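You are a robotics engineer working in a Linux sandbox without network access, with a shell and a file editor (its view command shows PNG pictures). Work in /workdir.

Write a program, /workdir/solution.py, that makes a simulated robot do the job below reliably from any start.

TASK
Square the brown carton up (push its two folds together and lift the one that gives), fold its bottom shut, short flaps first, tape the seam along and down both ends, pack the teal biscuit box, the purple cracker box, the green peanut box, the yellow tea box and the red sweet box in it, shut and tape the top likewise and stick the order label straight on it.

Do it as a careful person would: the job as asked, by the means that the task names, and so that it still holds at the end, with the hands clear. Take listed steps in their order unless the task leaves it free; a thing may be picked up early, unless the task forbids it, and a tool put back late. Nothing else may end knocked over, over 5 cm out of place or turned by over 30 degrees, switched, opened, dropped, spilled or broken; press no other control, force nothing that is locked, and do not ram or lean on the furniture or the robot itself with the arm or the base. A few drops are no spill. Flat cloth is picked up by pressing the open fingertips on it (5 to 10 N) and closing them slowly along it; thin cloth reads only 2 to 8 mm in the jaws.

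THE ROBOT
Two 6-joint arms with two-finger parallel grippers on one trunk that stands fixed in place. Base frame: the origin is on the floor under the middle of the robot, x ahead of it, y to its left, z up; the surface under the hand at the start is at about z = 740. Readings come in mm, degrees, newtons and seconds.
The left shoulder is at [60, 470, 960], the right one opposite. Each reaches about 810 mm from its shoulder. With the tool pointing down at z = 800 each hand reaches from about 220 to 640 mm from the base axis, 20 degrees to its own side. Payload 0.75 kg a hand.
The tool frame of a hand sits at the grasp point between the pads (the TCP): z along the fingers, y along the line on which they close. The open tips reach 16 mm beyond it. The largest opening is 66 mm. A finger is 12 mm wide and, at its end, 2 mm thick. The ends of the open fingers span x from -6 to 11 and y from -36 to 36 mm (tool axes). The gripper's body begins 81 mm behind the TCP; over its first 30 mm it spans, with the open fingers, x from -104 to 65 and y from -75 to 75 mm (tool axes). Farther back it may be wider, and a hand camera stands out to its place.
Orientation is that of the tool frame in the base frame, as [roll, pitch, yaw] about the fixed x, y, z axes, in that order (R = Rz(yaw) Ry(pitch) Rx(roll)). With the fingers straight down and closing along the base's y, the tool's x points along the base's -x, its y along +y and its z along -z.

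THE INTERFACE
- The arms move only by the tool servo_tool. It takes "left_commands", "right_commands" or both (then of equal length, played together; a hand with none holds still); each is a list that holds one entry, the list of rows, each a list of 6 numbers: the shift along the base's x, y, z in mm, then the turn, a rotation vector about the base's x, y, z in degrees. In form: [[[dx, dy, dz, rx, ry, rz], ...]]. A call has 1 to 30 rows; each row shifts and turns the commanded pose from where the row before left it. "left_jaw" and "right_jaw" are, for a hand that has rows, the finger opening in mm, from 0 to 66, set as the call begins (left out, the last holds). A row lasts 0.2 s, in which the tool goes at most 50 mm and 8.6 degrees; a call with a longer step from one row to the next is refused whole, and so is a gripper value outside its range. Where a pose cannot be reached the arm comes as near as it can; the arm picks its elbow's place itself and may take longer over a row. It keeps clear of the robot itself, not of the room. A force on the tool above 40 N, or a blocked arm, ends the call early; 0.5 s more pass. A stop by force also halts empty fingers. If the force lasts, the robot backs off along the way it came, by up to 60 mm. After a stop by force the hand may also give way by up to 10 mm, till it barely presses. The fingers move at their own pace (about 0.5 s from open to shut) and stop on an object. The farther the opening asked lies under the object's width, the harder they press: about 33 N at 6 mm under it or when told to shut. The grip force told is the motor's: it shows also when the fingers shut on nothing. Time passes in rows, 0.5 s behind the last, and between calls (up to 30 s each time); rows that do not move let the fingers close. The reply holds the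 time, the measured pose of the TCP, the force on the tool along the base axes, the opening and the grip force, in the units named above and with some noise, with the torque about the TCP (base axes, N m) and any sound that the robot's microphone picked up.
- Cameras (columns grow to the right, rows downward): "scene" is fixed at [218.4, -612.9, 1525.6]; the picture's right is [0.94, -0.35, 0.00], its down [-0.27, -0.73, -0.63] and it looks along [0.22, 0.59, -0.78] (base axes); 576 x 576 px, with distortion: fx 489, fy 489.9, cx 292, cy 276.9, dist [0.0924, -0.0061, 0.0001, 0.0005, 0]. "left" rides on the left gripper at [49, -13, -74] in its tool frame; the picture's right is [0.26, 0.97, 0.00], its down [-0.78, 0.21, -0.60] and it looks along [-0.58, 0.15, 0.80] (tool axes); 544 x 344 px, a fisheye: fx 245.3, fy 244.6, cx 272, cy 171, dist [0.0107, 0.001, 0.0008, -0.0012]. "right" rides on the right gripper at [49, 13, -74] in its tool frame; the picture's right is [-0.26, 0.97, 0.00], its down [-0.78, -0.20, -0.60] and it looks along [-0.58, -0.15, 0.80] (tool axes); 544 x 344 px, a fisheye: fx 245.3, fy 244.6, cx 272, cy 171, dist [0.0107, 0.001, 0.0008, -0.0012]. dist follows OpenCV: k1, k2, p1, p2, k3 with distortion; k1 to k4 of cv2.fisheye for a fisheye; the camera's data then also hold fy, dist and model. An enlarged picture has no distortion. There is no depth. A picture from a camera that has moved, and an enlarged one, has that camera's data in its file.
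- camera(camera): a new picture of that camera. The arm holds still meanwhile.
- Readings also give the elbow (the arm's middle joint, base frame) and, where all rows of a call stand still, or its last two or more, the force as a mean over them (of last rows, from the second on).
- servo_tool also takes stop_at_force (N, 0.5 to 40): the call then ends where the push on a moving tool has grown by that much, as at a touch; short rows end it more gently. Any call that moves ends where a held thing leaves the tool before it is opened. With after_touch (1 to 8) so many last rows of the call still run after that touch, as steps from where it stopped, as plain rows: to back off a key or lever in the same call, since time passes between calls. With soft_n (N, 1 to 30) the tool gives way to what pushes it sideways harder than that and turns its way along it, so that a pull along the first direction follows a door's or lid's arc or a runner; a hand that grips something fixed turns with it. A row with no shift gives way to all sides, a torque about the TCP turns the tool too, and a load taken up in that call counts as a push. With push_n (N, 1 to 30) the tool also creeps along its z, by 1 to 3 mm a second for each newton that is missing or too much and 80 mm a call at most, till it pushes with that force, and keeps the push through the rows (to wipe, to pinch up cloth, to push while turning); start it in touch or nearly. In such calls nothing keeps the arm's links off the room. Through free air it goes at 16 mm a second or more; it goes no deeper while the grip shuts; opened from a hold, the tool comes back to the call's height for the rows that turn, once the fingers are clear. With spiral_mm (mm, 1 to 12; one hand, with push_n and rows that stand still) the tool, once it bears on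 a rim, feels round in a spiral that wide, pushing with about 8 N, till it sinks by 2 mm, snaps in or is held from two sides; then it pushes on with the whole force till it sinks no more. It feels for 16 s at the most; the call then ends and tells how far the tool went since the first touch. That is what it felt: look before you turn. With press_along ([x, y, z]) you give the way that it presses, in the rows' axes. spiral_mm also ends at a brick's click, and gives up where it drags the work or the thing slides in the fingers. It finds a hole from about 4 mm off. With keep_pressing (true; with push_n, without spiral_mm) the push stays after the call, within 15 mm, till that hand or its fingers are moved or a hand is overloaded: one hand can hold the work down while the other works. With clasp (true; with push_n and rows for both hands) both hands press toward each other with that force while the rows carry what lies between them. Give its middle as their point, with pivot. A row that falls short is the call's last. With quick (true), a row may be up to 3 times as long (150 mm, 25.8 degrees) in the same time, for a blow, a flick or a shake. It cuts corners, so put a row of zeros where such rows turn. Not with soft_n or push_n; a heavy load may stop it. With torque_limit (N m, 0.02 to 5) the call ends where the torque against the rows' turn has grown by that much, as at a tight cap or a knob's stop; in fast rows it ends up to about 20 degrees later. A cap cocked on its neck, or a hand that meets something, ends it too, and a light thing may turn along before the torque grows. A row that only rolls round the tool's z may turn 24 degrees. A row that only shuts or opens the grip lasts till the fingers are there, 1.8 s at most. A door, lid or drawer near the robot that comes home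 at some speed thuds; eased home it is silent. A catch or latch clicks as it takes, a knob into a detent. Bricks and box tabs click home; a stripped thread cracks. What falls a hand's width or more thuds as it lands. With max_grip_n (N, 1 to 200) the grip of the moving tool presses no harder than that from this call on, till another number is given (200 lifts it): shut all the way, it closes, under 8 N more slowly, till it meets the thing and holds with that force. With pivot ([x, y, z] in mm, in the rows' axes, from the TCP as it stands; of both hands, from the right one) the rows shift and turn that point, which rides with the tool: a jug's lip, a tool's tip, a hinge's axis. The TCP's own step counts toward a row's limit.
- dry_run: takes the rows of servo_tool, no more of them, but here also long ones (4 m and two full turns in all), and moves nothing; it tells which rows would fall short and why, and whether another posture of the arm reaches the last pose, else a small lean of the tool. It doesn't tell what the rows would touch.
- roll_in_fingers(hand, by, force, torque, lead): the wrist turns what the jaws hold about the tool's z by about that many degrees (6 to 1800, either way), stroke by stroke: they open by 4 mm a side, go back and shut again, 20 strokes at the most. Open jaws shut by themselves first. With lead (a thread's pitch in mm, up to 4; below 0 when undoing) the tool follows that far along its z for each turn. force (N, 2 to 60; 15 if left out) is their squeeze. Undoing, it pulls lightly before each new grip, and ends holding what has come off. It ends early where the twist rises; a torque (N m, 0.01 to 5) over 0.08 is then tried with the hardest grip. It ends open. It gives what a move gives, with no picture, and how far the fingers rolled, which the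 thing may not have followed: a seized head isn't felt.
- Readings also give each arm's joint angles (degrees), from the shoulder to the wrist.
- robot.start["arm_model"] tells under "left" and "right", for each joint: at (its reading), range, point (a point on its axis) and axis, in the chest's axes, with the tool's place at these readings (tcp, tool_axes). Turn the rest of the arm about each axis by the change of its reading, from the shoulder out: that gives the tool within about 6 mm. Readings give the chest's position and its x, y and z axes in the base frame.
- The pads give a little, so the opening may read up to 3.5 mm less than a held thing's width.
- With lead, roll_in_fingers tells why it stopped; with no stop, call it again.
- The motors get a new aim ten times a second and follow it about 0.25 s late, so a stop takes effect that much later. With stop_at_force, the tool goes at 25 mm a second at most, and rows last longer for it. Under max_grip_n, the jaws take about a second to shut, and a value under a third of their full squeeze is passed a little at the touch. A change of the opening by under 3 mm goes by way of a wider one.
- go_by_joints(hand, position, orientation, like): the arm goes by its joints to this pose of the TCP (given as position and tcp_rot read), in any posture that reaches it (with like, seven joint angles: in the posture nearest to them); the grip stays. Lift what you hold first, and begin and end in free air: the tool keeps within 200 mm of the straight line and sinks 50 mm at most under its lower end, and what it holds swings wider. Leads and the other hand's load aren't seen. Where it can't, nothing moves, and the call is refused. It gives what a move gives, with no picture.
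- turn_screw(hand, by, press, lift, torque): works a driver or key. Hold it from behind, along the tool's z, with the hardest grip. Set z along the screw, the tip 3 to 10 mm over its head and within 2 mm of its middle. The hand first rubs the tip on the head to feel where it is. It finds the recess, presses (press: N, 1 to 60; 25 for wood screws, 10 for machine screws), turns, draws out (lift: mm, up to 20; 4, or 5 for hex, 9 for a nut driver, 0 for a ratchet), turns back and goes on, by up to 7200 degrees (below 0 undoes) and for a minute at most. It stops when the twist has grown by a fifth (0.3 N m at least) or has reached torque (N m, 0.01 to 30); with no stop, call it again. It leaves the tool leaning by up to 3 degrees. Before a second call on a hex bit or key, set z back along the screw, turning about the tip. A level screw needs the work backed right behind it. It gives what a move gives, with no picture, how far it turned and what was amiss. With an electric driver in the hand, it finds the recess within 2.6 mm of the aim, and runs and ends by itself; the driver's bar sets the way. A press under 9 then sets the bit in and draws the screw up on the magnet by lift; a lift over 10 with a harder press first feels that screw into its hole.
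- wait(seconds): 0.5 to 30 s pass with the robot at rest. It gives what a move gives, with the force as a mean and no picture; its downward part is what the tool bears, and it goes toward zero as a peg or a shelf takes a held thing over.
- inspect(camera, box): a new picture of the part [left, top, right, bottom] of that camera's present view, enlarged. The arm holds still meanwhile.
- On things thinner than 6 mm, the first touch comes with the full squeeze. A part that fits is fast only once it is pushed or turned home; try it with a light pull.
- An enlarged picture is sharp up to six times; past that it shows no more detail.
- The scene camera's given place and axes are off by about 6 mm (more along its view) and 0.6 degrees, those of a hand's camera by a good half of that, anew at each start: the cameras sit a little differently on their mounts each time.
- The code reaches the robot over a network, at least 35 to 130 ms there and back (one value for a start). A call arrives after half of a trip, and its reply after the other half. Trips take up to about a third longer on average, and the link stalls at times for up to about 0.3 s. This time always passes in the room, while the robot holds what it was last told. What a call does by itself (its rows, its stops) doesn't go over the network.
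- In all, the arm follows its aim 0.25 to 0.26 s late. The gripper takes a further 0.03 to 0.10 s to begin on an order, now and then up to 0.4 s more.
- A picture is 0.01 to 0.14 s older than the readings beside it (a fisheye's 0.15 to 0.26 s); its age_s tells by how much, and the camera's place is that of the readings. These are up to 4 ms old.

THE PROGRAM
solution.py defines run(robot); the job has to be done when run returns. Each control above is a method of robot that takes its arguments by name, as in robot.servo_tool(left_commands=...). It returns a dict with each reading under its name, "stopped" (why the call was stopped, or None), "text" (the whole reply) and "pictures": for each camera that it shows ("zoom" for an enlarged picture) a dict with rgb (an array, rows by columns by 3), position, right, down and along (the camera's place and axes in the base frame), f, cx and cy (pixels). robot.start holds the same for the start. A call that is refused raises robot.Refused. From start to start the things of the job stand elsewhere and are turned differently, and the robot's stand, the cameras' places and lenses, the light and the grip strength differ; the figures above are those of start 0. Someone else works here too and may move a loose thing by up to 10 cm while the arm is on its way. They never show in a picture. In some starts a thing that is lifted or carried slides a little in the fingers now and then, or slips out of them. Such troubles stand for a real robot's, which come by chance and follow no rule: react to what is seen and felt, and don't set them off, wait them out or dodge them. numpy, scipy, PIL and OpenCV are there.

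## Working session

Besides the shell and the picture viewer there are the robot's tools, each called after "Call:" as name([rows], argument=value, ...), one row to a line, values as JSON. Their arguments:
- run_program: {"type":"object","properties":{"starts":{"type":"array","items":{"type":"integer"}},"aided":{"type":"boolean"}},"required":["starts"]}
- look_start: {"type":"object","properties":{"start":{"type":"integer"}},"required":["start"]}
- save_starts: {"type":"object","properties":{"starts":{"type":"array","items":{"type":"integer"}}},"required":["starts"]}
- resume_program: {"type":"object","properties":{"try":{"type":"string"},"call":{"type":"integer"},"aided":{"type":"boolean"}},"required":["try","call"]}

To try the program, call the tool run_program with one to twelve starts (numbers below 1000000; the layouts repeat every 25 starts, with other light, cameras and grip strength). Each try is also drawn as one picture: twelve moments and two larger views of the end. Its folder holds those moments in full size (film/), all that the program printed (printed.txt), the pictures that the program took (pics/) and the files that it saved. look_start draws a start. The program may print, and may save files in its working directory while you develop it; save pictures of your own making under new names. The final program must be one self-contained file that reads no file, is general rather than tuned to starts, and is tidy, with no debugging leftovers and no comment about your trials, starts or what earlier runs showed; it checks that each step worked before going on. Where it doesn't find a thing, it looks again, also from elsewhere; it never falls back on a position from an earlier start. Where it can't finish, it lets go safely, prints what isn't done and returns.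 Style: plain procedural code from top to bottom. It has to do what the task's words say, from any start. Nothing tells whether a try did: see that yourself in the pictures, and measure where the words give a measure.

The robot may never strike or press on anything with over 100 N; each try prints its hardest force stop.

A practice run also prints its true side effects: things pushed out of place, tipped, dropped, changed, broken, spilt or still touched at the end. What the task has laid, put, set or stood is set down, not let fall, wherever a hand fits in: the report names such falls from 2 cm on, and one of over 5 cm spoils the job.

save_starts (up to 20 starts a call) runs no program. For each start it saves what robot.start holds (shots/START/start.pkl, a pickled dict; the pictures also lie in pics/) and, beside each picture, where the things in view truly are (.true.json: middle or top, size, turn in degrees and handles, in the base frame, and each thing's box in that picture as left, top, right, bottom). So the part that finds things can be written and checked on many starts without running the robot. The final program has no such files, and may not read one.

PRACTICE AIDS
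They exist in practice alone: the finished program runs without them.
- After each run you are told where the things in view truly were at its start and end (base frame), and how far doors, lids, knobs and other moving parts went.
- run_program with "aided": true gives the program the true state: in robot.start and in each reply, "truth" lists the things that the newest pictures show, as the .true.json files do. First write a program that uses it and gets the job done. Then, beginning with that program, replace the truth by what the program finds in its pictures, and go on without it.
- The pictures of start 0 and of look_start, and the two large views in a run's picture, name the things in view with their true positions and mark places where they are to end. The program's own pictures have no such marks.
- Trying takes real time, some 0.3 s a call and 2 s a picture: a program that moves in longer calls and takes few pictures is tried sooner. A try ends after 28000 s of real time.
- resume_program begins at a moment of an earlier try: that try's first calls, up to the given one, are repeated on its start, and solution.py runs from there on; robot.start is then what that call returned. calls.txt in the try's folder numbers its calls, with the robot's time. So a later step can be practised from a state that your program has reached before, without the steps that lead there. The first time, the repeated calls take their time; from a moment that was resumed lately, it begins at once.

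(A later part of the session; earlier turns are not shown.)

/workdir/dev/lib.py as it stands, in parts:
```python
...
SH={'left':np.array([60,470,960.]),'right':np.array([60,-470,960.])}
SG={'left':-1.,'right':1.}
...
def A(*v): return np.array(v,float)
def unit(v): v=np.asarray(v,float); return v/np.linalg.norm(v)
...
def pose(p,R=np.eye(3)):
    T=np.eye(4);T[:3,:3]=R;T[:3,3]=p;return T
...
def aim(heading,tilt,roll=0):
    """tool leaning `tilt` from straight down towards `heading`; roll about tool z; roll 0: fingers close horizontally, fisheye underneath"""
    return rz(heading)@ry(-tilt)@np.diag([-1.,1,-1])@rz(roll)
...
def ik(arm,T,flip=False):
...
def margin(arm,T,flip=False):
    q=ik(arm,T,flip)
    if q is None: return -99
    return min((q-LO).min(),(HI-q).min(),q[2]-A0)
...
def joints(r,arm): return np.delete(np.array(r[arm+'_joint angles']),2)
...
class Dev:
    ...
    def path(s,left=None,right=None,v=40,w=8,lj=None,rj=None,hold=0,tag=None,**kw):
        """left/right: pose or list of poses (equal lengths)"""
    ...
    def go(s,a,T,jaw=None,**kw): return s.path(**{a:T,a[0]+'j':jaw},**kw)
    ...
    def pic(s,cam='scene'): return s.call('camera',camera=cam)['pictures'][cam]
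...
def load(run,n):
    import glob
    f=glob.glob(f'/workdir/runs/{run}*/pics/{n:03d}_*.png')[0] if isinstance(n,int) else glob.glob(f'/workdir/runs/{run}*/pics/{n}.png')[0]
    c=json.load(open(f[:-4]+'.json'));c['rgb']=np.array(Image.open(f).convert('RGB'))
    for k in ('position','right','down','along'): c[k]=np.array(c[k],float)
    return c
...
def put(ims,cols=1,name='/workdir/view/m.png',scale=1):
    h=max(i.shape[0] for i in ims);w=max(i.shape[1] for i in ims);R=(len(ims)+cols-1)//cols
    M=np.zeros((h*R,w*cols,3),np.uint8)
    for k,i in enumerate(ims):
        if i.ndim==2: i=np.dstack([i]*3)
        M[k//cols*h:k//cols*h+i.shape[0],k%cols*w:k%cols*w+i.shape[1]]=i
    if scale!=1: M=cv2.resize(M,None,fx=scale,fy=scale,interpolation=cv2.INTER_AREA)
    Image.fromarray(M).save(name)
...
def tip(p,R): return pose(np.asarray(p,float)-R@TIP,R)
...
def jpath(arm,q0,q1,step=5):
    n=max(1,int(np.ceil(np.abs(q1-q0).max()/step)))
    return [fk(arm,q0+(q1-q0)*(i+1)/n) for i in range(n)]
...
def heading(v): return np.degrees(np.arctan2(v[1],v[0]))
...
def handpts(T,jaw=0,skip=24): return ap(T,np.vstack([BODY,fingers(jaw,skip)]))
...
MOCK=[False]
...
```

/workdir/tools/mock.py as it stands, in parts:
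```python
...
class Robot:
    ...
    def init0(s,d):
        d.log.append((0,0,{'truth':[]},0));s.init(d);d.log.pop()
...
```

```bash
cd /workdir; cat dev/lib.py; cat solution.py
```

```text
"""development helpers (not the final program)"""
import numpy as np, cv2, json, pickle, time
from scipy.spatial.transform import Rotation as Rot
from PIL import Image
np.set_printoptions(precision=1,suppress=True,linewidth=200)
SH={'left':np.array([60,470,960.]),'right':np.array([60,-470,960.])}
SG={'left':-1.,'right':1.}
L1=305.94;L2=300.;L3=199.7;A0=11.31
LO=np.array([-175,-104,2,-175,-105,-175.]);HI=np.array([175,70,178,175,126,175.])
def A(*v): return np.array(v,float)
def unit(v): v=np.asarray(v,float); return v/np.linalg.norm(v)
def rv(v): return Rot.from_rotvec(np.asarray(v,float),degrees=True).as_matrix()
def rx(a): return rv([a,0,0])
def ry(a): return rv([0,a,0])
def rz(a): return rv([0,0,a])
def logr(R): return Rot.from_matrix(R).as_rotvec(degrees=True)
def pose(p,R=np.eye(3)):
    T=np.eye(4);T[:3,:3]=R;T[:3,3]=p;return T
def inv(T): return pose(-T[:3,:3].T@T[:3,3],T[:3,:3].T)
def ap(T,p): return np.asarray(p,float)@T[:3,:3].T+T[:3,3]
def frame(z,y=None,x=None):
    z=unit(z)
    if y is not None:
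        x=unit(np.cross(y,z))
    else:
        x=unit(np.asarray(x,float)-z*np.dot(x,z))
    return np.column_stack([x,np.cross(z,x),z])
def aim(heading,tilt,roll=0):
    """tool leaning `tilt` from straight down towards `heading`; roll about tool z; roll 0: fingers close horizontally, fisheye underneath"""
    return rz(heading)@ry(-tilt)@np.diag([-1.,1,-1])@rz(roll)
def fk(arm,q,full=False):
    s=SG[arm]
    R=rz(s*q[0]); R2=R@ry(q[1]); e=SH[arm]+R2@A(60,0,300)
    R3=R2@ry(q[2]); w=e+R3@A(0,0,L2)
    R6=R3@rz(s*q[3])@ry(q[4])@rz(s*q[5])
    T=pose(w+R6[:,2]*L3,R6)
    return (T,e,w) if full else T
def ik(arm,T,flip=False):
    s=SG[arm]; w=T[:3,3]-T[:3,2]*L3-SH[arm]
    h=np.degrees(np.arctan2(w[1],w[0])); r=np.hypot(w[0],w[1]); d=np.linalg.norm(w)
    c=(d*d-L1*L1-L2*L2)/(2*L1*L2)
    if abs(c)>1: return None
    b=np.arccos(c); q2=np.degrees(np.arctan2(r,w[2])-np.arctan2(L2*np.sin(b),L1+L2*c))-A0; q3=np.degrees(b)+A0
    M=(rz(h)@ry(q2+q3)).T@T[:3,:3]
    q5=np.degrees(np.arccos(np.clip(M[2,2],-1,1))); q4=np.degrees(np.arctan2(M[1,2],M[0,2])); q6=np.degrees(np.arctan2(M[2,1],-M[2,0]))
    if flip: q5=-q5;q4=(q4+360)%360-180;q6=(q6+360)%360-180
    return A(s*h,q2,q3,s*q4,q5,s*q6)
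def margin(arm,T,flip=False):
    q=ik(arm,T,flip)
    if q is None: return -99
    return min((q-LO).min(),(HI-q).min(),q[2]-A0)
def meas(r,arm): return pose(r[arm+'_position'],Rot.from_euler('xyz',r[arm+'_tcp_rot'],degrees=True).as_matrix())
def joints(r,arm): return np.delete(np.array(r[arm+'_joint angles']),2)
def cam_R(c): 
    u,_,vt=np.linalg.svd(np.column_stack([c['right'],c['down'],c['along']])); return u@vt
def project(c,P,T=None):
    if T is None: T=pose(c['position'],cam_R(c))
    q=(np.asarray(P,float).reshape(-1,3)-T[:3,3])@T[:3,:3]
    fx=c['f'];fy=c.get('fy',fx);m=c.get('model')
    if m=='fisheye':
        r=np.hypot(q[:,0],q[:,1])+1e-9; t=np.arctan2(r,q[:,2]); k=c['dist']
        td=t*(1+k[0]*t**2+k[1]*t**4+k[2]*t**6+k[3]*t**8); x=q[:,0]/r*td;y=q[:,1]/r*td
    else:
        x=q[:,0]/q[:,2];y=q[:,1]/q[:,2]
        if m:
            k=c['dist'];r2=x*x+y*y;g=1+k[0]*r2+k[1]*r2**2+k[4]*r2**3
            x,y=x*g+2*k[2]*x*y+k[3]*(r2+2*x*x),y*g+k[2]*(r2+2*y*y)+2*k[3]*x*y
    return np.column_stack([x*fx+c['cx'],y*fy+c['cy']])
def rays(c,uv,T=None):
    if T is None: T=pose(c['position'],cam_R(c))
    uv=np.asarray(uv,float).reshape(-1,2);fx=c['f'];fy=c.get('fy',fx);m=c.get('model')
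    x=(uv[:,0]-c['cx'])/fx;y=(uv[:,1]-c['cy'])/fy
    if m=='fisheye':
        td=np.hypot(x,y)+1e-9;t=td.copy();k=c['dist']
        for _ in range(8): t=td/(1+k[0]*t**2+k[1]*t**4+k[2]*t**6+k[3]*t**8)
        d=np.column_stack([x/td*np.sin(t),y/td*np.sin(t),np.cos(t)])
    else:
        if m:
            k=c['dist'];x0,y0=x.copy(),y.copy()
            for _ in range(8):
                r2=x*x+y*y;g=1+k[0]*r2+k[1]*r2**2+k[4]*r2**3
                x,y=(x0-2*k[2]*x*y-k[3]*(r2+2*x*x))/g,(y0-k[2]*(r2+2*y*y)-2*k[3]*x*y)/g
        d=np.column_stack([x,y,np.ones_like(x)]);d/=np.linalg.norm(d,axis=1)[:,None]
    return T[:3,3],d@T[:3,:3].T
def on_plane(c,uv,z,T=None):
    o,d=rays(c,uv,T); return o+d*((z-o[2])/d[:,2])[:,None]
def interp(T0,T1,t): return pose(T0[:3,3]+(T1[:3,3]-T0[:3,3])*t,rv(logr(T1[:3,:3]@T0[:3,:3].T)*t)@T0[:3,:3])
def nrows(T0,T1,v,w): return max(1,int(np.ceil(max(np.linalg.norm(T1[:3,3]-T0[:3,3])/v,np.linalg.norm(logr(T1[:3,:3]@T0[:3,:3].T))/w)-1e-6)))
class Dev:
    def __init__(s,robot,cmd=None):
        s.robot=robot;s.r=robot.start;s.n=0;s.log=[];s.truth={}
        s.cmd={a:meas(s.r,a) for a in SH} if 'left_position' in s.r else None
        s.scene=None
        s.note(s.r)
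    def note(s,r):
        if 'left_position' in r: s.r=r
        s.truth={t['name'].replace('brown carton ',''):t for t in r.get('truth',[])}
        if 'scene' in r.get('pictures',{}): s.scene=r['pictures']['scene']
    def call(s,name,**kw):
        r=getattr(s.robot,name)(**kw);s.n+=1;s.note(r)
        s.log.append((name,kw,r,{a:t.copy() for a,t in s.cmd.items()} if s.cmd else None));return r
    def sync(s,arms=('left','right')):
        if s.cmd is None or 'left_position' not in s.r: s.call('wait',seconds=0.5); s.cmd={}
        for a in arms: s.cmd[a]=meas(s.r,a)
    def T(s,a): return meas(s.r,a)
    def show(s,tag='',arms=('left','right')):
        r=s.r;o=f"[{s.n}] {tag} t={r['time_s']}"
        for a in arms:
            T=meas(r,a);c=s.cmd[a]
            o+=f" |{a[0].upper()} p{T[:3,3]} e{T[:3,3]-c[:3,3]} er{logr(T[:3,:3]@c[:3,:3].T)} F{np.array(r[a+'_contact_force'])} w{r[a+'_gripper_width']}"
        if r['stopped']: o+=' STOP '+str(r['stopped'])
        for l in r['text'].split('\n'):
            if not l.startswith(('time_s','left_','right_','chest','left joints','right joints')) and l.strip(): o+=' >>'+l
        print(o)
    def path(s,left=None,right=None,v=40,w=8,lj=None,rj=None,hold=0,tag=None,**kw):
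        """left/right: pose or list of poses (equal lengths)"""
        P={a:([p] if isinstance(p,np.ndarray) else list(p)) for a,p in (('left',left),('right',right)) if p is not None}
        n=max(len(p) for p in P.values())
        for a in P: P[a]=P[a]+[P[a][-1]]*(n-len(P[a]))
        cur={a:s.cmd[a] for a in P};seq={a:[] for a in P}
        for k in range(n):
            m=max(nrows(cur[a],P[a][k],v,w) for a in P)
            for a in P:
                seq[a]+=[interp(cur[a],P[a][k],(i+1)/m) for i in range(m)];cur[a]=P[a][k]
        for a in P: seq[a]+=[cur[a]]*hold
        N=len(next(iter(seq.values())))
        for i in range(0,N,30):
            args=dict(kw)
            for a in P:
                rows=[];c=s.cmd[a]
                for T in seq[a][i:i+30]:
                    rows.append([float(x) for x in np.r_[T[:3,3]-c[:3,3],logr(T[:3,:3]@c[:3,:3].T)]]);c=T
                args[a+'_commands']=[rows];s.cmd[a]=c
                j=lj if a=='left' else rj
                if j is not None: args[a+'_jaw']=j
            r=s.call('servo_tool',**args)
            if 'out of reach' in r['text']:
                s.show('REACH',list(P)); s.sync(list(P)); return r
            if r['stopped']:
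                s.show(tag or 'stopped',list(P)); s.sync(list(P)); return r
        if tag is not None: s.show(tag,list(P))
        return r
    def go(s,a,T,jaw=None,**kw): return s.path(**{a:T,a[0]+'j':jaw},**kw)
    def rel(s,a,d,**kw):
        T=s.cmd[a].copy();T[:3,3]+=d;return s.go(a,T,**kw)
    def jaw(s,a,j,n=3,**kw): return s.go(a,s.cmd[a],jaw=j,hold=n-1,**kw)
    def pic(s,cam='scene'): return s.call('camera',camera=cam)['pictures'][cam]
    def zoom(s,p,size=400,cam='scene',c=None):
        if c is None:
            if s.scene is None: s.pic()
            c=s.scene
        uv=project(c,p)[0];h=size/2*c['f']/np.linalg.norm(np.asarray(p)-c['position']);H,W=c['rgb'].shape[:2];h=min(h,H/2-1)
        u=np.clip(uv[0],h,W-h);v=np.clip(uv[1],h,H-h)
        return s.call('inspect',camera=cam,box=[int(u-h),int(v-h),int(u+h),int(v+h)])['pictures']['zoom']
    def carton(s):
        t=s.truth;o=''
        if 'brown carton' in t: o+=f"carton {t['brown carton']['centre']} yaw {t['brown carton'].get('yaw')} tilt {t['brown carton'].get('tilt')} "
        o+=' '.join(f"{''.join(w[0] for w in k.split()) if 'wall' in k else k.split()[0][:2]+k.split()[1][0].upper()}={v['now']:.0f}" for k,v in sorted(t.items(),key=lambda kv:kv[0].split()[1:][:1]+[kv[0]]) if 'now' in v)
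        print('    ',o)
    def save(s,name='log.pkl'): pickle.dump((s.robot.start,s.log),open(name,'wb'))
def load(run,n):
    import glob
    f=glob.glob(f'/workdir/runs/{run}*/pics/{n:03d}_*.png')[0] if isinstance(n,int) else glob.glob(f'/workdir/runs/{run}*/pics/{n}.png')[0]
    c=json.load(open(f[:-4]+'.json'));c['rgb']=np.array(Image.open(f).convert('RGB'))
    for k in ('position','right','down','along'): c[k]=np.array(c[k],float)
    return c
def ortho(c,T,u0,u1,v0,v1,res=1.,grid=0,Tc=None):
    """picture of the plane z=0 of frame T; columns = x of T, rows = -y of T"""
    u=np.arange(u0,u1,res);v=np.arange(v1,v0,-res);U,V=np.meshgrid(u,v)
    uv=project(c,ap(T,np.column_stack([U.ravel(),V.ravel(),0*U.ravel()])),Tc).astype(np.float32).reshape(*U.shape,2)
    im=cv2.remap(c['rgb'],uv[...,0]-0.5,uv[...,1]-0.5,cv2.INTER_CUBIC)
    if grid:
        o=im.copy()
        for x in range(int(np.ceil(u0/grid))*grid,int(u1),grid):
            k=int(round((x-u0)/res));cv2.line(o,(k,0),(k,im.shape[0]),(0,255,255),1);cv2.putText(im,str(x),(k+1,10),0,0.35,(255,255,255))
        for y in range(int(np.ceil(v0/grid))*grid,int(v1),grid):
            k=int(round((v1-y)/res));cv2.line(o,(0,k),(im.shape[1],k),(0,255,255),1);cv2.putText(im,str(y),(0,k-1),0,0.35,(255,255,255))
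        im=cv2.addWeighted(im,0.75,o,0.25,0)
    return im
def put(ims,cols=1,name='/workdir/view/m.png',scale=1):
    h=max(i.shape[0] for i in ims);w=max(i.shape[1] for i in ims);R=(len(ims)+cols-1)//cols
    M=np.zeros((h*R,w*cols,3),np.uint8)
    for k,i in enumerate(ims):
        if i.ndim==2: i=np.dstack([i]*3)
        M[k//cols*h:k//cols*h+i.shape[0],k%cols*w:k%cols*w+i.shape[1]]=i
    if scale!=1: M=cv2.resize(M,None,fx=scale,fy=scale,interpolation=cv2.INTER_AREA)
    Image.fromarray(M).save(name)
TIP=A(2.5,0,16)
def tip(p,R): return pose(np.asarray(p,float)-R@TIP,R)
def resume(robot,run,n):
    import glob
    d=Dev(robot); st,log=pickle.load(open(glob.glob(f'/workdir/runs/{run}*/log.pkl')[0],'rb'))
    d.first=st;d.log=log[:n];d.n=n;d.cmd={a:t.copy() for a,t in log[n-1][3].items()}
    d.scene=st['pictures'].get('scene') if 'pictures' in st else None
    for e in d.log: d.note(e[2])
    if log[n-1][2].get('stopped'): d.sync()
    return d
def _save(s,name='log.pkl'): pickle.dump((getattr(s,'first',s.robot.start),s.log),open(name,'wb'))
Dev.save=_save
def jac(arm,q):
    """6x6: (m/rad ; rad/rad)"""
    T=fk(arm,q);J=np.zeros((6,6))
    for i in range(6):
        dq=q.copy();dq[i]+=1e-3;U=fk(arm,dq)
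        J[:3,i]=(U[:3,3]-T[:3,3])/1000/np.radians(1e-3);J[3:,i]=logr(U[:3,:3]@T[:3,:3].T)/1e-3
    return J
def ik_near(arm,T,q0):
    c=[q for q in (ik(arm,T),ik(arm,T,True)) if q is not None]
    return min(c,key=lambda q:np.abs(q-q0).sum()) if c else None
KJ=A(62,220,230,60,100,20)
def push(arm,T,F,M=(0,0,0)):
    """command that makes the tool at T press with force F (N) on the world"""
    q=ik(arm,T)
    dq=np.degrees(jac(arm,q).T@np.r_[F,M]/KJ)
    return fk(arm,q+dq)
def wall(d):
    t=d.truth
    for k in ('left wall','right wall'):
        if k in t: return t[k]['now']
    return 180-t['back wall']['now']
import atexit
_init=Dev.__init__
def _init2(s,*a,**k):
    _init(s,*a,**k);atexit.register(s.save)
Dev.__init__=_init2
def thing(d,name):
    t=d.truth.get(name)
    return None if t is None else {k:v for k,v in t.items() if k not in('box','name','size','foot_top_z')}
def gun_truth(d):
    t=d.truth['red tape gun'];T=d.T('right');c=A(*t['centre']);v=c-A(*t['handles'][0])
    y=T[:3,1];x=unit(v-y*np.dot(v,y))
    return pose(c,np.column_stack([x,y,np.cross(x,y)]))
ROLLER=A(141.5,-50.5,0)
KP={'brown carton':(0,0,-76.75),'back wall':(0,0,76.75),'left wall':(0,111.75,0),'right wall':(0,-111.75,0)}
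for _e,_s in (('bottom',-1),('top',1)):
    KP.update({f'front {_e} flap':(_s*55.5,0,-76.75),f'back {_e} flap':(_s*55.5,0,76.75),f'left {_e} flap':(_s*51.5,111.75,0),f'right {_e} flap':(_s*51.5,-111.75,0)})
def carton_truth(d):
    """x: towards the top end, y: towards the left wall, z: towards the back wall"""
    a=[];b=[]
    for k,v in d.truth.items():
        if k in KP: a.append(KP[k]);b.append(v['pivot'] if 'flap' in k else v['centre'])
    a=np.array(a,float);b=np.array(b,float)
    R=Rot.align_vectors(b-b.mean(0),a-a.mean(0))[0].as_matrix()
    return pose(b.mean(0)-R@a.mean(0),R)
def kshow(d,tag=''):
    K=carton_truth(d);print('  K',tag,K[:3,3],'x',np.round(K[:3,0],2).tolist(),'y',np.round(K[:3,1],2).tolist(),end='');d.truth.pop('brown carton',0);d.carton();return K
def shift(T,v): return pose(T[:3,3]+np.asarray(v,float),T[:3,:3])
def track(arm,q,Ts,step=5):
    """joints along poses; returns list of q at the poses, worst margin, min |q5|"""
    out=[];worst=999;m5=999;cur=fk(arm,q)
    for T in Ts:
        n=nrows(cur,T,15,step)
        for i in range(n):
            U=interp(cur,T,(i+1)/n);c=[]
            for f in (False,True):
                k=ik(arm,U,f)
                if k is None: continue
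                for j in (0,3,5): k[j]=q[j]+(k[j]-q[j]+180)%360-180
                c.append(k)
            if not c: return out,-99,m5
            q=min(c,key=lambda k:np.abs(k-q).sum())
            worst=min(worst,(q-LO).min(),(HI-q).min(),q[2]-A0);m5=min(m5,abs(q[4]))
        out.append(q);cur=T
    return out,worst,m5
def jpath(arm,q0,q1,step=5):
    n=max(1,int(np.ceil(np.abs(q1-q0).max()/step)))
    return [fk(arm,q0+(q1-q0)*(i+1)/n) for i in range(n)]
def about(p,R): return pose(np.asarray(p,float)-R@np.asarray(p,float),R)
def work(K):
    """frame on the table under a standing carton: x = long axis to the left, y = short axis, z up"""
    u=K[:3,1]*A(1,1,0);u=unit(u if u[1]>0 else -u)
    return pose(A(K[0,3],K[1,3],740),np.column_stack([u,np.cross(A(0,0,1),u),A(0,0,1)]))
def heading(v): return np.degrees(np.arctan2(v[1],v[0]))
def sc(a): return np.sin(np.radians(a)),np.cos(np.radians(a))
_show=Dev.show
def _show2(s,tag='',arms=('left','right')):
    s.r['text']='\n'.join(l for l in s.r['text'].split('\n') if not l.startswith('stops so far'));_show(s,tag,arms)
Dev.show=_show2
def grid(lo,hi,step=14):
    ax=[np.linspace(a,b,max(2,int(np.ceil((b-a)/step))+1)) for a,b in zip(lo,hi)]
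    P=np.stack(np.meshgrid(*ax,indexing='ij'),-1).reshape(-1,3)
    return P[((P==lo)|(P==hi)).any(1)]
BODY=np.vstack([grid((-20,-75,-105),(20,75,-81)),grid((-104,-21,-128),(-60,21,-84)),grid((-60,-15,-150),(-20,15,-120)),grid((25,-30,-108),(65,30,-76)),grid((-28,-36,-215),(28,36,-105),20)])
def fingers(jaw,skip=0):
    P=[]
    for d in np.arange(skip,98,8.):
        for s in (1,-1):
            for y in (jaw/2+.07*d,jaw/2+2+min(.42*d,28)):
                for x in (-3-min(.38*d,26),2.5,8+min(.27*d,19)): P.append((x,s*y,16-d))
    return np.array(P)
def handpts(T,jaw=0,skip=24): return ap(T,np.vstack([BODY,fingers(jaw,skip)]))
def boxdist(P,T,half):
    q=np.abs((P-T[:3,3])@T[:3,:3])-half
    return (np.linalg.norm(np.maximum(q,0),axis=1)+np.minimum(q.max(1),0)).min()
def panels(W,base,short=(0,0),long=(0,0)):
    """walls (solid) and upper flaps of a standing carton; base = height of the walls' lower edge; angles (+,-) side"""
    B=[(W@pose((0,0,(base+111)/2)),A(113.5,78.5,(base+111)/2))]
    for s,a,b in zip((1,-1),short,long):
        B.append((W@pose((s*111.75,0,base+107),ry(-s*a))@pose((0,0,38)),A(2,73,38)))
        B.append((W@pose((0,s*76.75,base+111),rx(s*b))@pose((0,0,38)),A(112,2,38)))
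    return B
def clear(P,boxes): return min(boxdist(P,*b) for b in boxes)
from scipy.spatial import cKDTree
def gap(P,Q): return cKDTree(P).query(Q)[0].min()
HI[4]=112
def transit(d,arm,T,jaw=None,flip=False,step=7,**kw):
    q0=ik_near(arm,d.cmd[arm],joints(d.r,arm));q1=ik(arm,T,flip)
    Ts=jpath(arm,q0,q1,step)
    zmin=min(handpts(U,0,0)[:,2].min() for U in Ts)
    print('  transit',arm,q0,q1,'zmin',round(zmin))
    return d.go(arm,Ts,jaw=jaw,**kw)
MOCK=[False]
_kshow=kshow
def kshow(d,expect=None):
    if MOCK[0]:
        if expect is not None: d.K=expect
        return getattr(d,'K',None) if hasattr(d,'K') else carton_truth(d)
    K=carton_truth(d);print(f'  K{d.n}',K[:3,3].round(),'up',round(-K[2,0],2),'h',round(heading(K[:3,1])),end='');d.truth.pop('brown carton',0);d.carton();return K
def carton(s):
    t=s.truth;print(' ',' '.join(f"{''.join(w[0] for w in k.split()) if 'wall' in k else k.split()[0][:2]+k.split()[1][0].upper()}={v['now']:.0f}" for k,v in sorted(t.items(),key=lambda kv:kv[0].split()[1:][:1]+[kv[0]]) if 'now' in v and ('wall' in k and k[0]=='b' or 'flap' in k and abs(v['now'])>2.5)))
Dev.carton=carton
WORLD=[]
def world(*B): WORLD[:]=[b for x in B for b in x]
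import sys;sys.path.insert(0,'/workdir/dev')
from lib import *
def run(robot):
    d=Dev(robot)
    if MOCK[0]: robot.init0(d)
    rng=np.random.default_rng(1)
    park={a:tip(A(250,-SG[a]*430,1000),aim(SG[a]*10,20)) for a in SH}
    for a in SH: d.go(a,jpath(a,joints(d.r,a),ik(a,park[a]),8))
    d.pic('scene')
    for a in SH:
        q=ik(a,park[a]);n=0
        while n<22:
            p=A(rng.uniform(300,600),rng.uniform(-150,300) if a=='left' else rng.uniform(-350,100),rng.uniform(880,1020))
            T=tip(p,aim(heading(p-SH[a])+rng.uniform(-80,80),rng.uniform(0,75),rng.choice([0,0,0,90,-90,130,-130])+rng.uniform(-30,30)))
            if margin(a,T)<12: continue
            q1=ik(a,T)
            if abs(q1[3])>100 or q1[4]<15 or np.abs(q1-q).max()>130: continue
            C=T@pose((49,0,-74));ax=T[:3,:3]@A(-.58,.15*-SG[a],.8)
            if ax@unit(A(560,150,750)-C[:3,3])<np.cos(np.radians(32)): continue
            Ts=jpath(a,q,q1,8);Ps=np.vstack([handpts(U,66,0)[::5] for U in Ts])
            if Ps[:,2].min()<850 or Ps[:,0].min()<215 or Ps[:,0].max()>700 or (SG[a]*Ps[:,1]).max()>230 and a=='right' or a=='left' and Ps[:,1].min()<-260: continue
            if track(a,q,Ts)[2]<10: continue
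            r=d.go(a,Ts,hold=1)
            if r['stopped']: return
            d.pic(a);q=q1;n+=1
        d.go(a,jpath(a,q,ik(a,park[a]),8))
```

```bash
cd /workdir; cat tools/mock.py; cat > /tmp/t.py <<'EOF'
import sys;sys.path.insert(0,'/workdir/dev')
from lib import *
for a in SH:
    T=tip(A(250,-SG[a]*430,1000),aim(SG[a]*10,20)); print(a,ik(a,T)); P=handpts(T,66,0); print(P.min(0),P.max(0))
EOF
timeout 60 python3 /tmp/t.py; python3 -c "
import json;d=json.load(open('/workdir/shots/2/pics/000_scene.true.json'));print(json.dumps(d)[:2500])"; ls shots/2/pics
```

```text
"""runs solution.py against a kinematic stand-in: catches exceptions and reach trouble before a real try"""
import sys,os,copy;sys.path.insert(0,'/workdir/dev');os.chdir('/tmp')
import lib;from lib import *
lib.MOCK[0]=True
class Robot:
    def __init__(s): s.start=pickle.load(open('/workdir/shots/2/start.pkl','rb'));s.r=None;s.t=0
    def init(s,d):
        s.r=copy.deepcopy(d.r);s.cmd={a:t.copy() for a,t in d.cmd.items()};s.q={a:ik_near(a,s.cmd[a],joints(d.r,a)) for a in SH};s.n=d.n;s.pics=d.scene;s.jaw={a:d.r[a+'_gripper_width'] for a in SH}
        s.r['truth']=d.log[-1][2].get('truth',[])
    def init0(s,d):
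        d.log.append((0,0,{'truth':[]},0));s.init(d);d.log.pop()
    def reply(s):
        r=copy.deepcopy(s.r);r['stopped']=None;r['text']='';r['time_s']=round(s.t,1);r['pictures']={}
        for a in SH:
            r[a+'_position']=list(s.cmd[a][:3,3]);r[a+'_tcp_rot']=list(Rot.from_matrix(s.cmd[a][:3,:3]).as_euler('xyz',degrees=True));r[a+'_joint angles']=list(np.insert(s.q[a],2,0))
        return r
    def servo_tool(s,**k):
        s.n+=1;seq={a:[s.cmd[a]] for a in SH}
        for a in SH:
            s.jaw[a]=k.get(a+'_jaw',s.jaw[a])
            rows=k.get(a+'_commands',[[]])[0];Ts=[];T=s.cmd[a]
            for w in rows: T=pose(T[:3,3]+w[:3],rv(w[3:])@T[:3,:3]);Ts.append(T)
            if not rows: continue
            o,m,m5=track(a,s.q[a],Ts)
            if m<4 or m5<8: print(f'!! call {s.n} {a} margin {m:.0f} q5 {m5:.0f}',s.q[a],o[-1] if o else None,T[:3,3])
            if o: s.q[a]=o[-1]
            s.cmd[a]=T;n=len(rows);seq[a]=Ts
        s.t+=.2*n+.6
        if lib.WORLD:
            for a in SH:
                c=[clear(handpts(T,s.jaw[a],32),lib.WORLD) for T in seq[a]]
                if min(c)<10: print(f'   call {s.n} {a} clearance {min(c):.0f} at row {np.argmin(c)+1}/{len(c)}')
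        g=min(gap(handpts(seq['left'][min(i,len(seq['left'])-1)],s.jaw['left'],0),handpts(seq['right'][min(i,len(seq['right'])-1)],s.jaw['right'],0)) for i in range(n))
        if g<25: print(f'   call {s.n} hands gap {g:.0f}')
        return s.reply()
    def wait(s,seconds): s.n+=1;s.t+=seconds;return s.reply()
    def camera(s,camera,**k): s.n+=1;return {'pictures':{camera:s.pics,'zoom':s.pics},'truth':s.r['truth']}
    inspect=camera
    def dry_run(s,**k): s.n+=1;return {'text':'','stopped':None}
R=Robot();res=lib.resume
def resume(robot,run,n):
    d=res(robot,run,n);robot.init(d);return d
lib.resume=resume
lib.Dev.show=lambda *a,**k:None
g={};exec(open('/workdir/solution.py').read(),g);g['run'](R);print('mock ok, time',round(R.t))
left [ 13.  -46.7 137.8  -1.1  68.9   3.2]
[142.3 358.2 998.1] [ 318.5  513.9 1227.5]
right [ 13.  -46.7 137.8  -1.1  68.9   3.2]
[ 142.3 -513.9  998.1] [ 318.5 -358.2 1227.5]
{"time_s": 0.0, "things": [{"name": "brown carton", "centre": [434.0, 50.0, 742.0], "size": [220.0, 111.0, 4.0], "yaw": -90.0, "tilt": 0, "foot_top_z": [740.0, 743.0], "box": [243, 317, 360, 381]}, {"name": "teal biscuit box", "centre": [359.0, 225.0, 758.0], "size": [115.0, 50.0, 36.0], "yaw": 2.0, "tilt": 0, "foot_top_z": [740.0, 776.0], "box": [229, 372, 312, 457]}, {"name": "brown carton inside", "top": [384.0, 50.0, 818.0], "size": [208.0, 138.0], "yaw": -90.0}, {"name": "purple cracker box", "centre": [319.0, 326.0, 760.0], "size": [110.0, 48.0, 40.0], "yaw": 175.0, "tilt": 0, "foot_top_z": [740.0, 780.0], "box": [196, 437, 276, 530]}, {"name": "green peanut box", "centre": [509.0, 253.0, 757.0], "size": [90.0, 45.0, 34.0], "yaw": -135.0, "tilt": 0, "foot_top_z": [740.0, 774.0], "box": [155, 343, 221, 379]}, {"name": "yellow tea box", "centre": [667.0, 123.0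, 761.0], "size": [80.0, 52.0, 42.0], "yaw": 96.0, "tilt": 0, "foot_top_z": [740.0, 782.0], "box": [159, 225, 217, 283]}, {"name": "red sweet box", "centre": [606.0, 313.0, 753.0], "size": [70.0, 40.0, 26.0], "yaw": -93.0, "tilt": 0, "foot_top_z": [740.0, 766.0], "box": [110, 326, 147, 363]}, {"name": "order label", "centre": [649.0, -145.0, 815.0], "size": [76.0, 114.0, 0.0], "yaw": -90.0, "tilt": 0, "foot_top_z": [814.0, 816.0], "box": [268, 133, 342, 185]}, {"name": "brown carton back bottom flap", "centre": [340.0, -100.0, 751.0], "handles": [[310.0, -136.0, 751.0]], "moves": "turns", "axis": [0.0, -1.0, 0.0], "pivot": [378.0, -100.0, 751.0], "now": 0.0, "shut_open": [90.0, 0.0], "box": [360, 243, 477, 346]}, {"name": "brown carton front bottom flap", "centre": [340.0, 50.0, 742.0], "handles": [[310.0, 86.0, 742.0]], "moves": "turns", "axis": [0.0, 1.0, 0.0], "pivot": [378.0, 50.0, 742.0], "now": 0.0, "shut_open": [90.0, 0.0], "box": [294, 318, 421, 413]}, {"name": "brown carton back wall", "centre": [434.0, -100.0, 751.0], "moves": "turns", "axis": [-1.0, 0.0, 0.0], "pivot": [434.0, -210.0, 749.0], "now": 178.0, "shut_open": [90.0, 0.0], "box": [308, 208, 442, 319]}, {"name": "brown carton left bottom flap", "centre": [344.0, 85.0, 748.0], "handles": [[314.0, 61.0, 749.0]], "moves": "turns", "axis": [0.0, -1.0, 0.03], "pivot": [382.0, 85.0, 748.0], "now": 0.0, "shut_open": [90.0, 0.0], "box": [292, 317, 392, 410]}, {"name": "brown carton left wall", "centre": [434.0, 85.0, 748.0], "moves": "turns", "axis": [-1.0, 0.0, 0.0], "pivot": [434.0, 10.0, 749.0], "now": 2.0, "shut_open": [90.0, 0.0], 
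000_left.json
000_left.png
000_left.true.json
000_right.json
000_right.png
000_right.true.json
000_scene.json
000_scene.png
000_scene.true.json
```

```bash
cd /workdir; cat > solution.py <<'EOF'
import sys;sys.path.insert(0,'/workdir/dev')
from lib import *
def run(robot):
    d=Dev(robot)
    if MOCK[0]: robot.init0(d)
    rng=np.random.default_rng(1)
    park={a:tip(A(250,-SG[a]*430,1000),aim(SG[a]*10,20)) for a in SH}
    for a in SH: d.go(a,jpath(a,joints(d.r,a),ik(a,park[a]),8))
    d.pic('scene')
    for a in SH:
        q=ik(a,park[a]);n=0
        for it in range(3000):
            if n>=24: break
            p=A(rng.uniform(300,600),rng.uniform(-150,300) if a=='left' else rng.uniform(-350,100),rng.uniform(880,1020))
            T=tip(p,aim(heading(p-SH[a])+rng.uniform(-80,80),rng.uniform(0,75),rng.choice([0,0,0,90,-90,130,-130])+rng.uniform(-30,30)))
            if margin(a,T)<12: continue
            q1=ik(a,T)
            if abs(q1[3])>100 or q1[4]<15 or np.abs(q1-q).max()>130: continue
            C=T@pose((49,0,-74));ax=T[:3,:3]@A(-.58,.15*-SG[a],.8)
            if ax@unit(A(560,100,750)-C[:3,3])<np.cos(np.radians(35)): continue
            Ts=jpath(a,q,q1,7);Ps=np.vstack([handpts(U,66,0)[::5] for U in Ts])
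            if Ps[:,2].min()<850 or ((Ps[:,0]<200)&(np.abs(Ps[:,1])<250)).any() or Ps[:,0].max()>700 or (SG[a]*Ps[:,1]).max()>260: continue
            r=d.go(a,Ts,hold=1)
            if r['stopped']: return
            d.pic(a);q=q1;n+=1
        print(a,n,it)
        d.go(a,jpath(a,q,ik(a,park[a]),8))
EOF
time timeout 200 python3 tools/mock.py
```

```text
left 24 187
right 24 166
mock ok, time 190
real	0m1.443s
user	0m1.556s
sys	0m0.084s
```

Call:
run_program(starts=[2,9], aided=true)

```text
start 2: the program ran to its end; ended at 192 s after 107 calls; force stops 0; side effects: none; picture: runs/043_start2/film.png
truly, at the start (base frame, mm): brown carton middle [434.0, 50.0, 742.0], turned -90.0 degrees; teal biscuit box middle [359.0, 225.0, 758.0], turned 2.0 degrees; brown carton inside top [384.0, 50.0, 818.0], turned -90.0 degrees; purple cracker box middle [319.0, 326.0, 760.0], turned 175.0 degrees; green peanut box middle [509.0, 253.0, 757.0], turned -135.0 degrees; yellow tea box middle [667.0, 123.0, 761.0], turned 96.0 degrees; red sweet box middle [606.0, 313.0, 753.0], turned -93.0 degrees; order label middle [649.0, -145.0, 815.0], turned -90.0 degrees; brown carton back bottom flap middle [340.0, -100.0, 751.0], turned to 0.0 degrees (shut 90.0, open 0.0); brown carton front bottom flap middle [340.0, 50.0, 742.0], turned to 0.0 degrees (shut 90.0, open 0.0); brown carton back wall middle [434.0, -100.0, 751.0], turned to 178.0 degrees (shut 90.0, open 0.0); brown carton left bottom flap middle [344.0, 85.0, 748.0], turned to 0.0 degrees (shut 90.0, open 0.0); brown carton left wall middle [434.0, 85.0, 748.0], turned to 2.0 degrees (shut 90.0, open 0.0); brown carton back top flap middle [528.0, -100.0, 751.0], turned to 0.0 degrees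 (shut 90.0, open 0.0); brown carton front top flap middle [528.0, 50.0, 742.0], turned to 0.0 degrees (shut 90.0, open 0.0); brown carton left top flap middle [524.0, 85.0, 748.0], turned to 0.0 degrees (shut 90.0, open 0.0)
truly, at the end (base frame, mm): brown carton middle [434.0, 50.0, 742.0], turned -90.0 degrees; teal biscuit box middle [359.0, 225.0, 758.0], turned 2.0 degrees; brown carton inside top [384.0, 50.0, 818.0], turned -90.0 degrees; purple cracker box middle [319.0, 326.0, 760.0], turned 175.0 degrees; green peanut box middle [509.0, 253.0, 757.0], turned -135.0 degrees; yellow tea box middle [667.0, 123.0, 761.0], turned 96.0 degrees; red sweet box middle [606.0, 313.0, 753.0], turned -93.0 degrees; order label middle [649.0, -145.0, 815.0], turned -90.0 degrees; blue towel middle [385.0, -545.0, 767.0], its own corners [[467.0, -512.0, 768.0], [392.0, -566.0, 752.0], [437.0, -632.0, 756.0], [357.0, -468.0, 748.0]], 21% lying open; white tray middle [389.0, -540.0, 754.0], turned -90.0 degrees; red tape gun middle [473.0, -316.0, 769.0], turned 2.0 degrees; yellow collar middle [547.0, -463.0, 762.0], turned 90.0 degrees; brown carton right bottom flap middle [344.0, -135.0, 744.0], turned to -0.0 degrees (shut 90.0, open 0.0); silver stem middle [600.0, -462.0, 796.0], turned 90.0 degrees; red ticket holder middle [572.0, -518.0, 766.0], turned 180.0 degrees; brown carton back bottom flap middle [340.0, -100.0, 751.0], turned to 0.0 degrees (shut 90.0, open 0.0)
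truly, parts that move: brown carton back bottom flap turns from 90 (shut) to 0 (open) degrees: 0 at the start, 0 to 0 on the way, 0 at the end; brown carton front bottom flap turns from 90 (shut) to 0 (open) degrees: 0 at the start, 0 to 0 on the way, 0 at the end; brown carton back wall turns from 90 (shut) to 0 (open) degrees: 178 at the start, 178 to 178 on the way, 178 at the end; brown carton left bottom flap turns from 90 (shut) to 0 (open) degrees: 0 at the start, 0 to 0 on the way, 0 at the end; brown carton left wall turns from 90 (shut) to 0 (open) degrees: 2 at the start, 2 to 2 on the way, 2 at the end; brown carton back top flap turns from 90 (shut) to 0 (open) degrees: 0 at the start, 0 to 0 on the way, 0 at the end; brown carton front top flap turns from 90 (shut) to 0 (open) degrees: 0 at the start, 0 to 0 on the way, 0 at the end; brown carton left top flap turns from 90 (shut) to 0 (open) degrees: 0 at the start, 0 to 0 on the way, 0 at the end
left 24 187
right 24 166

start 9: the program ran to its end; ended at 200 s after 107 calls; force stops 0; side effects: none; picture: runs/043_start9/film.png
truly, at the start (base frame, mm): brown carton middle [398.0, 49.0, 742.0], turned -83.0 degrees; teal biscuit box middle [353.0, 225.0, 758.0], turned -7.0 degrees; brown carton inside top [349.0, 43.0, 818.0], turned -83.0 degrees; purple cracker box middle [343.0, 319.0, 760.0], turned 6.0 degrees; green peanut box middle [630.0, 161.0, 757.0], turned 37.0 degrees; yellow tea box middle [490.0, 261.0, 761.0], turned 147.0 degrees; red sweet box middle [606.0, 283.0, 753.0], turned 104.0 degrees; order label middle [639.0, -126.0, 815.0], turned -88.0 degrees; brown carton back bottom flap middle [323.0, -111.0, 751.0], turned to 0.0 degrees (shut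 90.0, open 0.0); brown carton front bottom flap middle [305.0, 38.0, 742.0], turned to 0.0 degrees (shut 90.0, open 0.0); brown carton right bottom flap middle [330.0, -145.0, 744.0], turned to -0.0 degrees (shut 90.0, open 0.0); brown carton left bottom flap middle [305.0, 73.0, 748.0], turned to 0.0 degrees (shut 90.0, open 0.0); brown carton back wall middle [416.0, -100.0, 751.0], turned to 178.0 degrees (shut 90.0, open 0.0); brown carton right wall middle [420.0, -135.0, 744.0], turned to 2.0 degrees (shut 90.0, open 0.0); brown carton left wall middle [394.0, 84.0, 748.0], turned to 2.0 degrees (shut 90.0, open 0.0); brown carton back top flap middle [509.0, -89.0, 751.0], turned to 0.0 degrees (shut 90.0, open 0.0)
truly, at the end (base frame, mm): teal biscuit box middle [353.0, 225.0, 758.0], turned -7.0 degrees; brown carton inside top [349.0, 43.0, 818.0], turned -83.0 degrees; purple cracker box middle [343.0, 319.0, 760.0], turned 6.0 degrees; green peanut box middle [630.0, 161.0, 757.0], turned 37.0 degrees; yellow tea box middle [490.0, 261.0, 761.0], turned 147.0 degrees; red sweet box middle [606.0, 283.0, 753.0], turned 104.0 degrees; order label middle [639.0, -126.0, 815.0], turned -88.0 degrees; blue towel middle [386.0, -545.0, 767.0], its own corners [[467.0, -512.0, 768.0], [392.0, -566.0, 752.0], [437.0, -632.0, 756.0], [357.0, -468.0, 748.0]], 21% lying open; white tray middle [389.0, -540.0, 754.0], turned -90.0 degrees; yellow collar middle [547.0, -463.0, 762.0], turned 90.0 degrees; brown carton right bottom flap middle [330.0, -145.0, 744.0], turned to -0.0 degrees (shut 90.0, open 0.0); silver stem middle [600.0, -462.0, 796.0], turned 90.0 degrees; red ticket holder middle [572.0, -518.0, 766.0], turned -180.0 degrees; red tape gun middle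 [548.0, -348.0, 769.0], turned 0.0 degrees; brown carton back bottom flap middle [323.0, -111.0, 751.0], turned to 0.0 degrees (shut 90.0, open 0.0); brown carton right wall middle [420.0, -135.0, 744.0], turned to 2.0 degrees (shut 90.0, open 0.0)
truly, parts that move: brown carton back bottom flap turns from 90 (shut) to 0 (open) degrees: 0 at the start, 0 to 0 on the way, 0 at the end; brown carton front bottom flap turns from 90 (shut) to 0 (open) degrees: 0 at the start, 0 to 0 on the way, 0 at the end; brown carton right bottom flap turns from 90 (shut) to 0 (open) degrees: -0 at the start, -0 to -0 on the way, -0 at the end; brown carton left bottom flap turns from 90 (shut) to 0 (open) degrees: 0 at the start, 0 to 0 on the way, 0 at the end; brown carton back wall turns from 90 (shut) to 0 (open) degrees: 178 at the start, 178 to 178 on the way, 178 at the end; brown carton right wall turns from 90 (shut) to 0 (open) degrees: 2 at the start, 2 to 2 on the way, 2 at the end; brown carton left wall turns from 90 (shut) to 0 (open) degrees: 2 at the start, 2 to 2 on the way, 2 at the end; brown carton back top flap turns from 90 (shut) to 0 (open) degrees: 0 at the start, 0 to 0 on the way, 0 at the end
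left 24 187
right 24 166
```

```bash
cd /workdir; ls runs/043_start2/pics | head -20; python3 - <<'EOF'
import sys;sys.path.insert(0,'/workdir/dev')
from lib import *
import glob
fs=sorted(glob.glob('runs/043_start2/pics/*_left.png'))[1:13:2]+sorted(glob.glob('runs/043_start2/pics/*_right.png'))[1:13:2]
put([np.array(Image.open(f).convert('RGB')) for f in fs],3)
print(open(fs[0][:-4]+'.json').read())
st,log=pickle.load(open('runs/043_start2/log.pkl','rb'))
print(log[5][2]['text']);print(log[6][2]['text']); print(log[6][2].keys()); print(log[6][2]['truth'][:2])
EOF
```

```text
000_left.json
000_left.png
000_right.json
000_right.png
000_scene.json
000_scene.png
004_scene.json
004_scene.png
006_left.json
006_left.png
009_left.json
009_left.png
011_left.json
011_left.png
014_left.json
014_left.png
018_left.json
018_left.png
020_left.json
020_left.png
{"position": [329.0, 89.1, 922.1], "right": [-0.2388, 0.9355, -0.2605], "down": [0.194, 0.3089, 0.9311], "along": [0.9515, 0.1719, -0.2552], "f": 245.3, "cx": 272.0, "cy": 171.0, "fy": 244.6, "dist": [0.0107, 0.001, 0.0008, -0.0012], "model": "fisheye", "age_s": 0.233}
time_s: 12.8
left_position: [317.1, 137.8, 1009.7]
left_tcp_rot: [179.6, 19.2, 142.1]
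left_contact_force: [3.5, -6.3, -1.3]
left_moment: [-0.19, -0.19, -0.01]
left_gripper_width: 66.0
left_grasp_force: 0.0
left_joint angles: [55.1, 0.7, 0.0, 101.0, -6.9, 60.2, 19.7]
left_elbow: [96.0, 417.8, 1259.1]
right_position: [245.5, -432.4, 1021.7]
right_tcp_rot: [178.9, 19.7, -170.0]
right_contact_force: [1.8, 1.2, 2.6]
right_moment: [-0.06, 0.13, -0.02]
right_gripper_width: 66.0
right_grasp_force: 0.0
right_joint angles: [10.4, -46.8, 0.0, 136.6, 1.0, 70.6, 0.0]
right_elbow: [-115.0, -502.0, 1209.1]
left joints allow a turn about the tool's z of: [190.0, -150.0]
chest position: [0.1, -0.2, 960.1]
chest axes: [[1.0, 0.0, 0.0], [0.0, 1.0, 0.0], [0.0, 0.0, 1.0]]
taken
dict_keys(['stopped', 'text', 'taken', 'truth', 'pictures'])
[{'name': 'brown carton', 'centre': [434.0, 50.0, 742.0], 'size': [220.0, 111.0, 4.0], 'yaw': -90.0, 'tilt': 0, 'foot_top_z': [740.0, 743.0]}, {'name': 'teal biscuit box', 'centre': [359.0, 225.0, 758.0], 'size': [115.0, 50.0, 36.0], 'yaw': 2.0, 'tilt': 0, 'foot_top_z': [740.0, 776.0]}]
```

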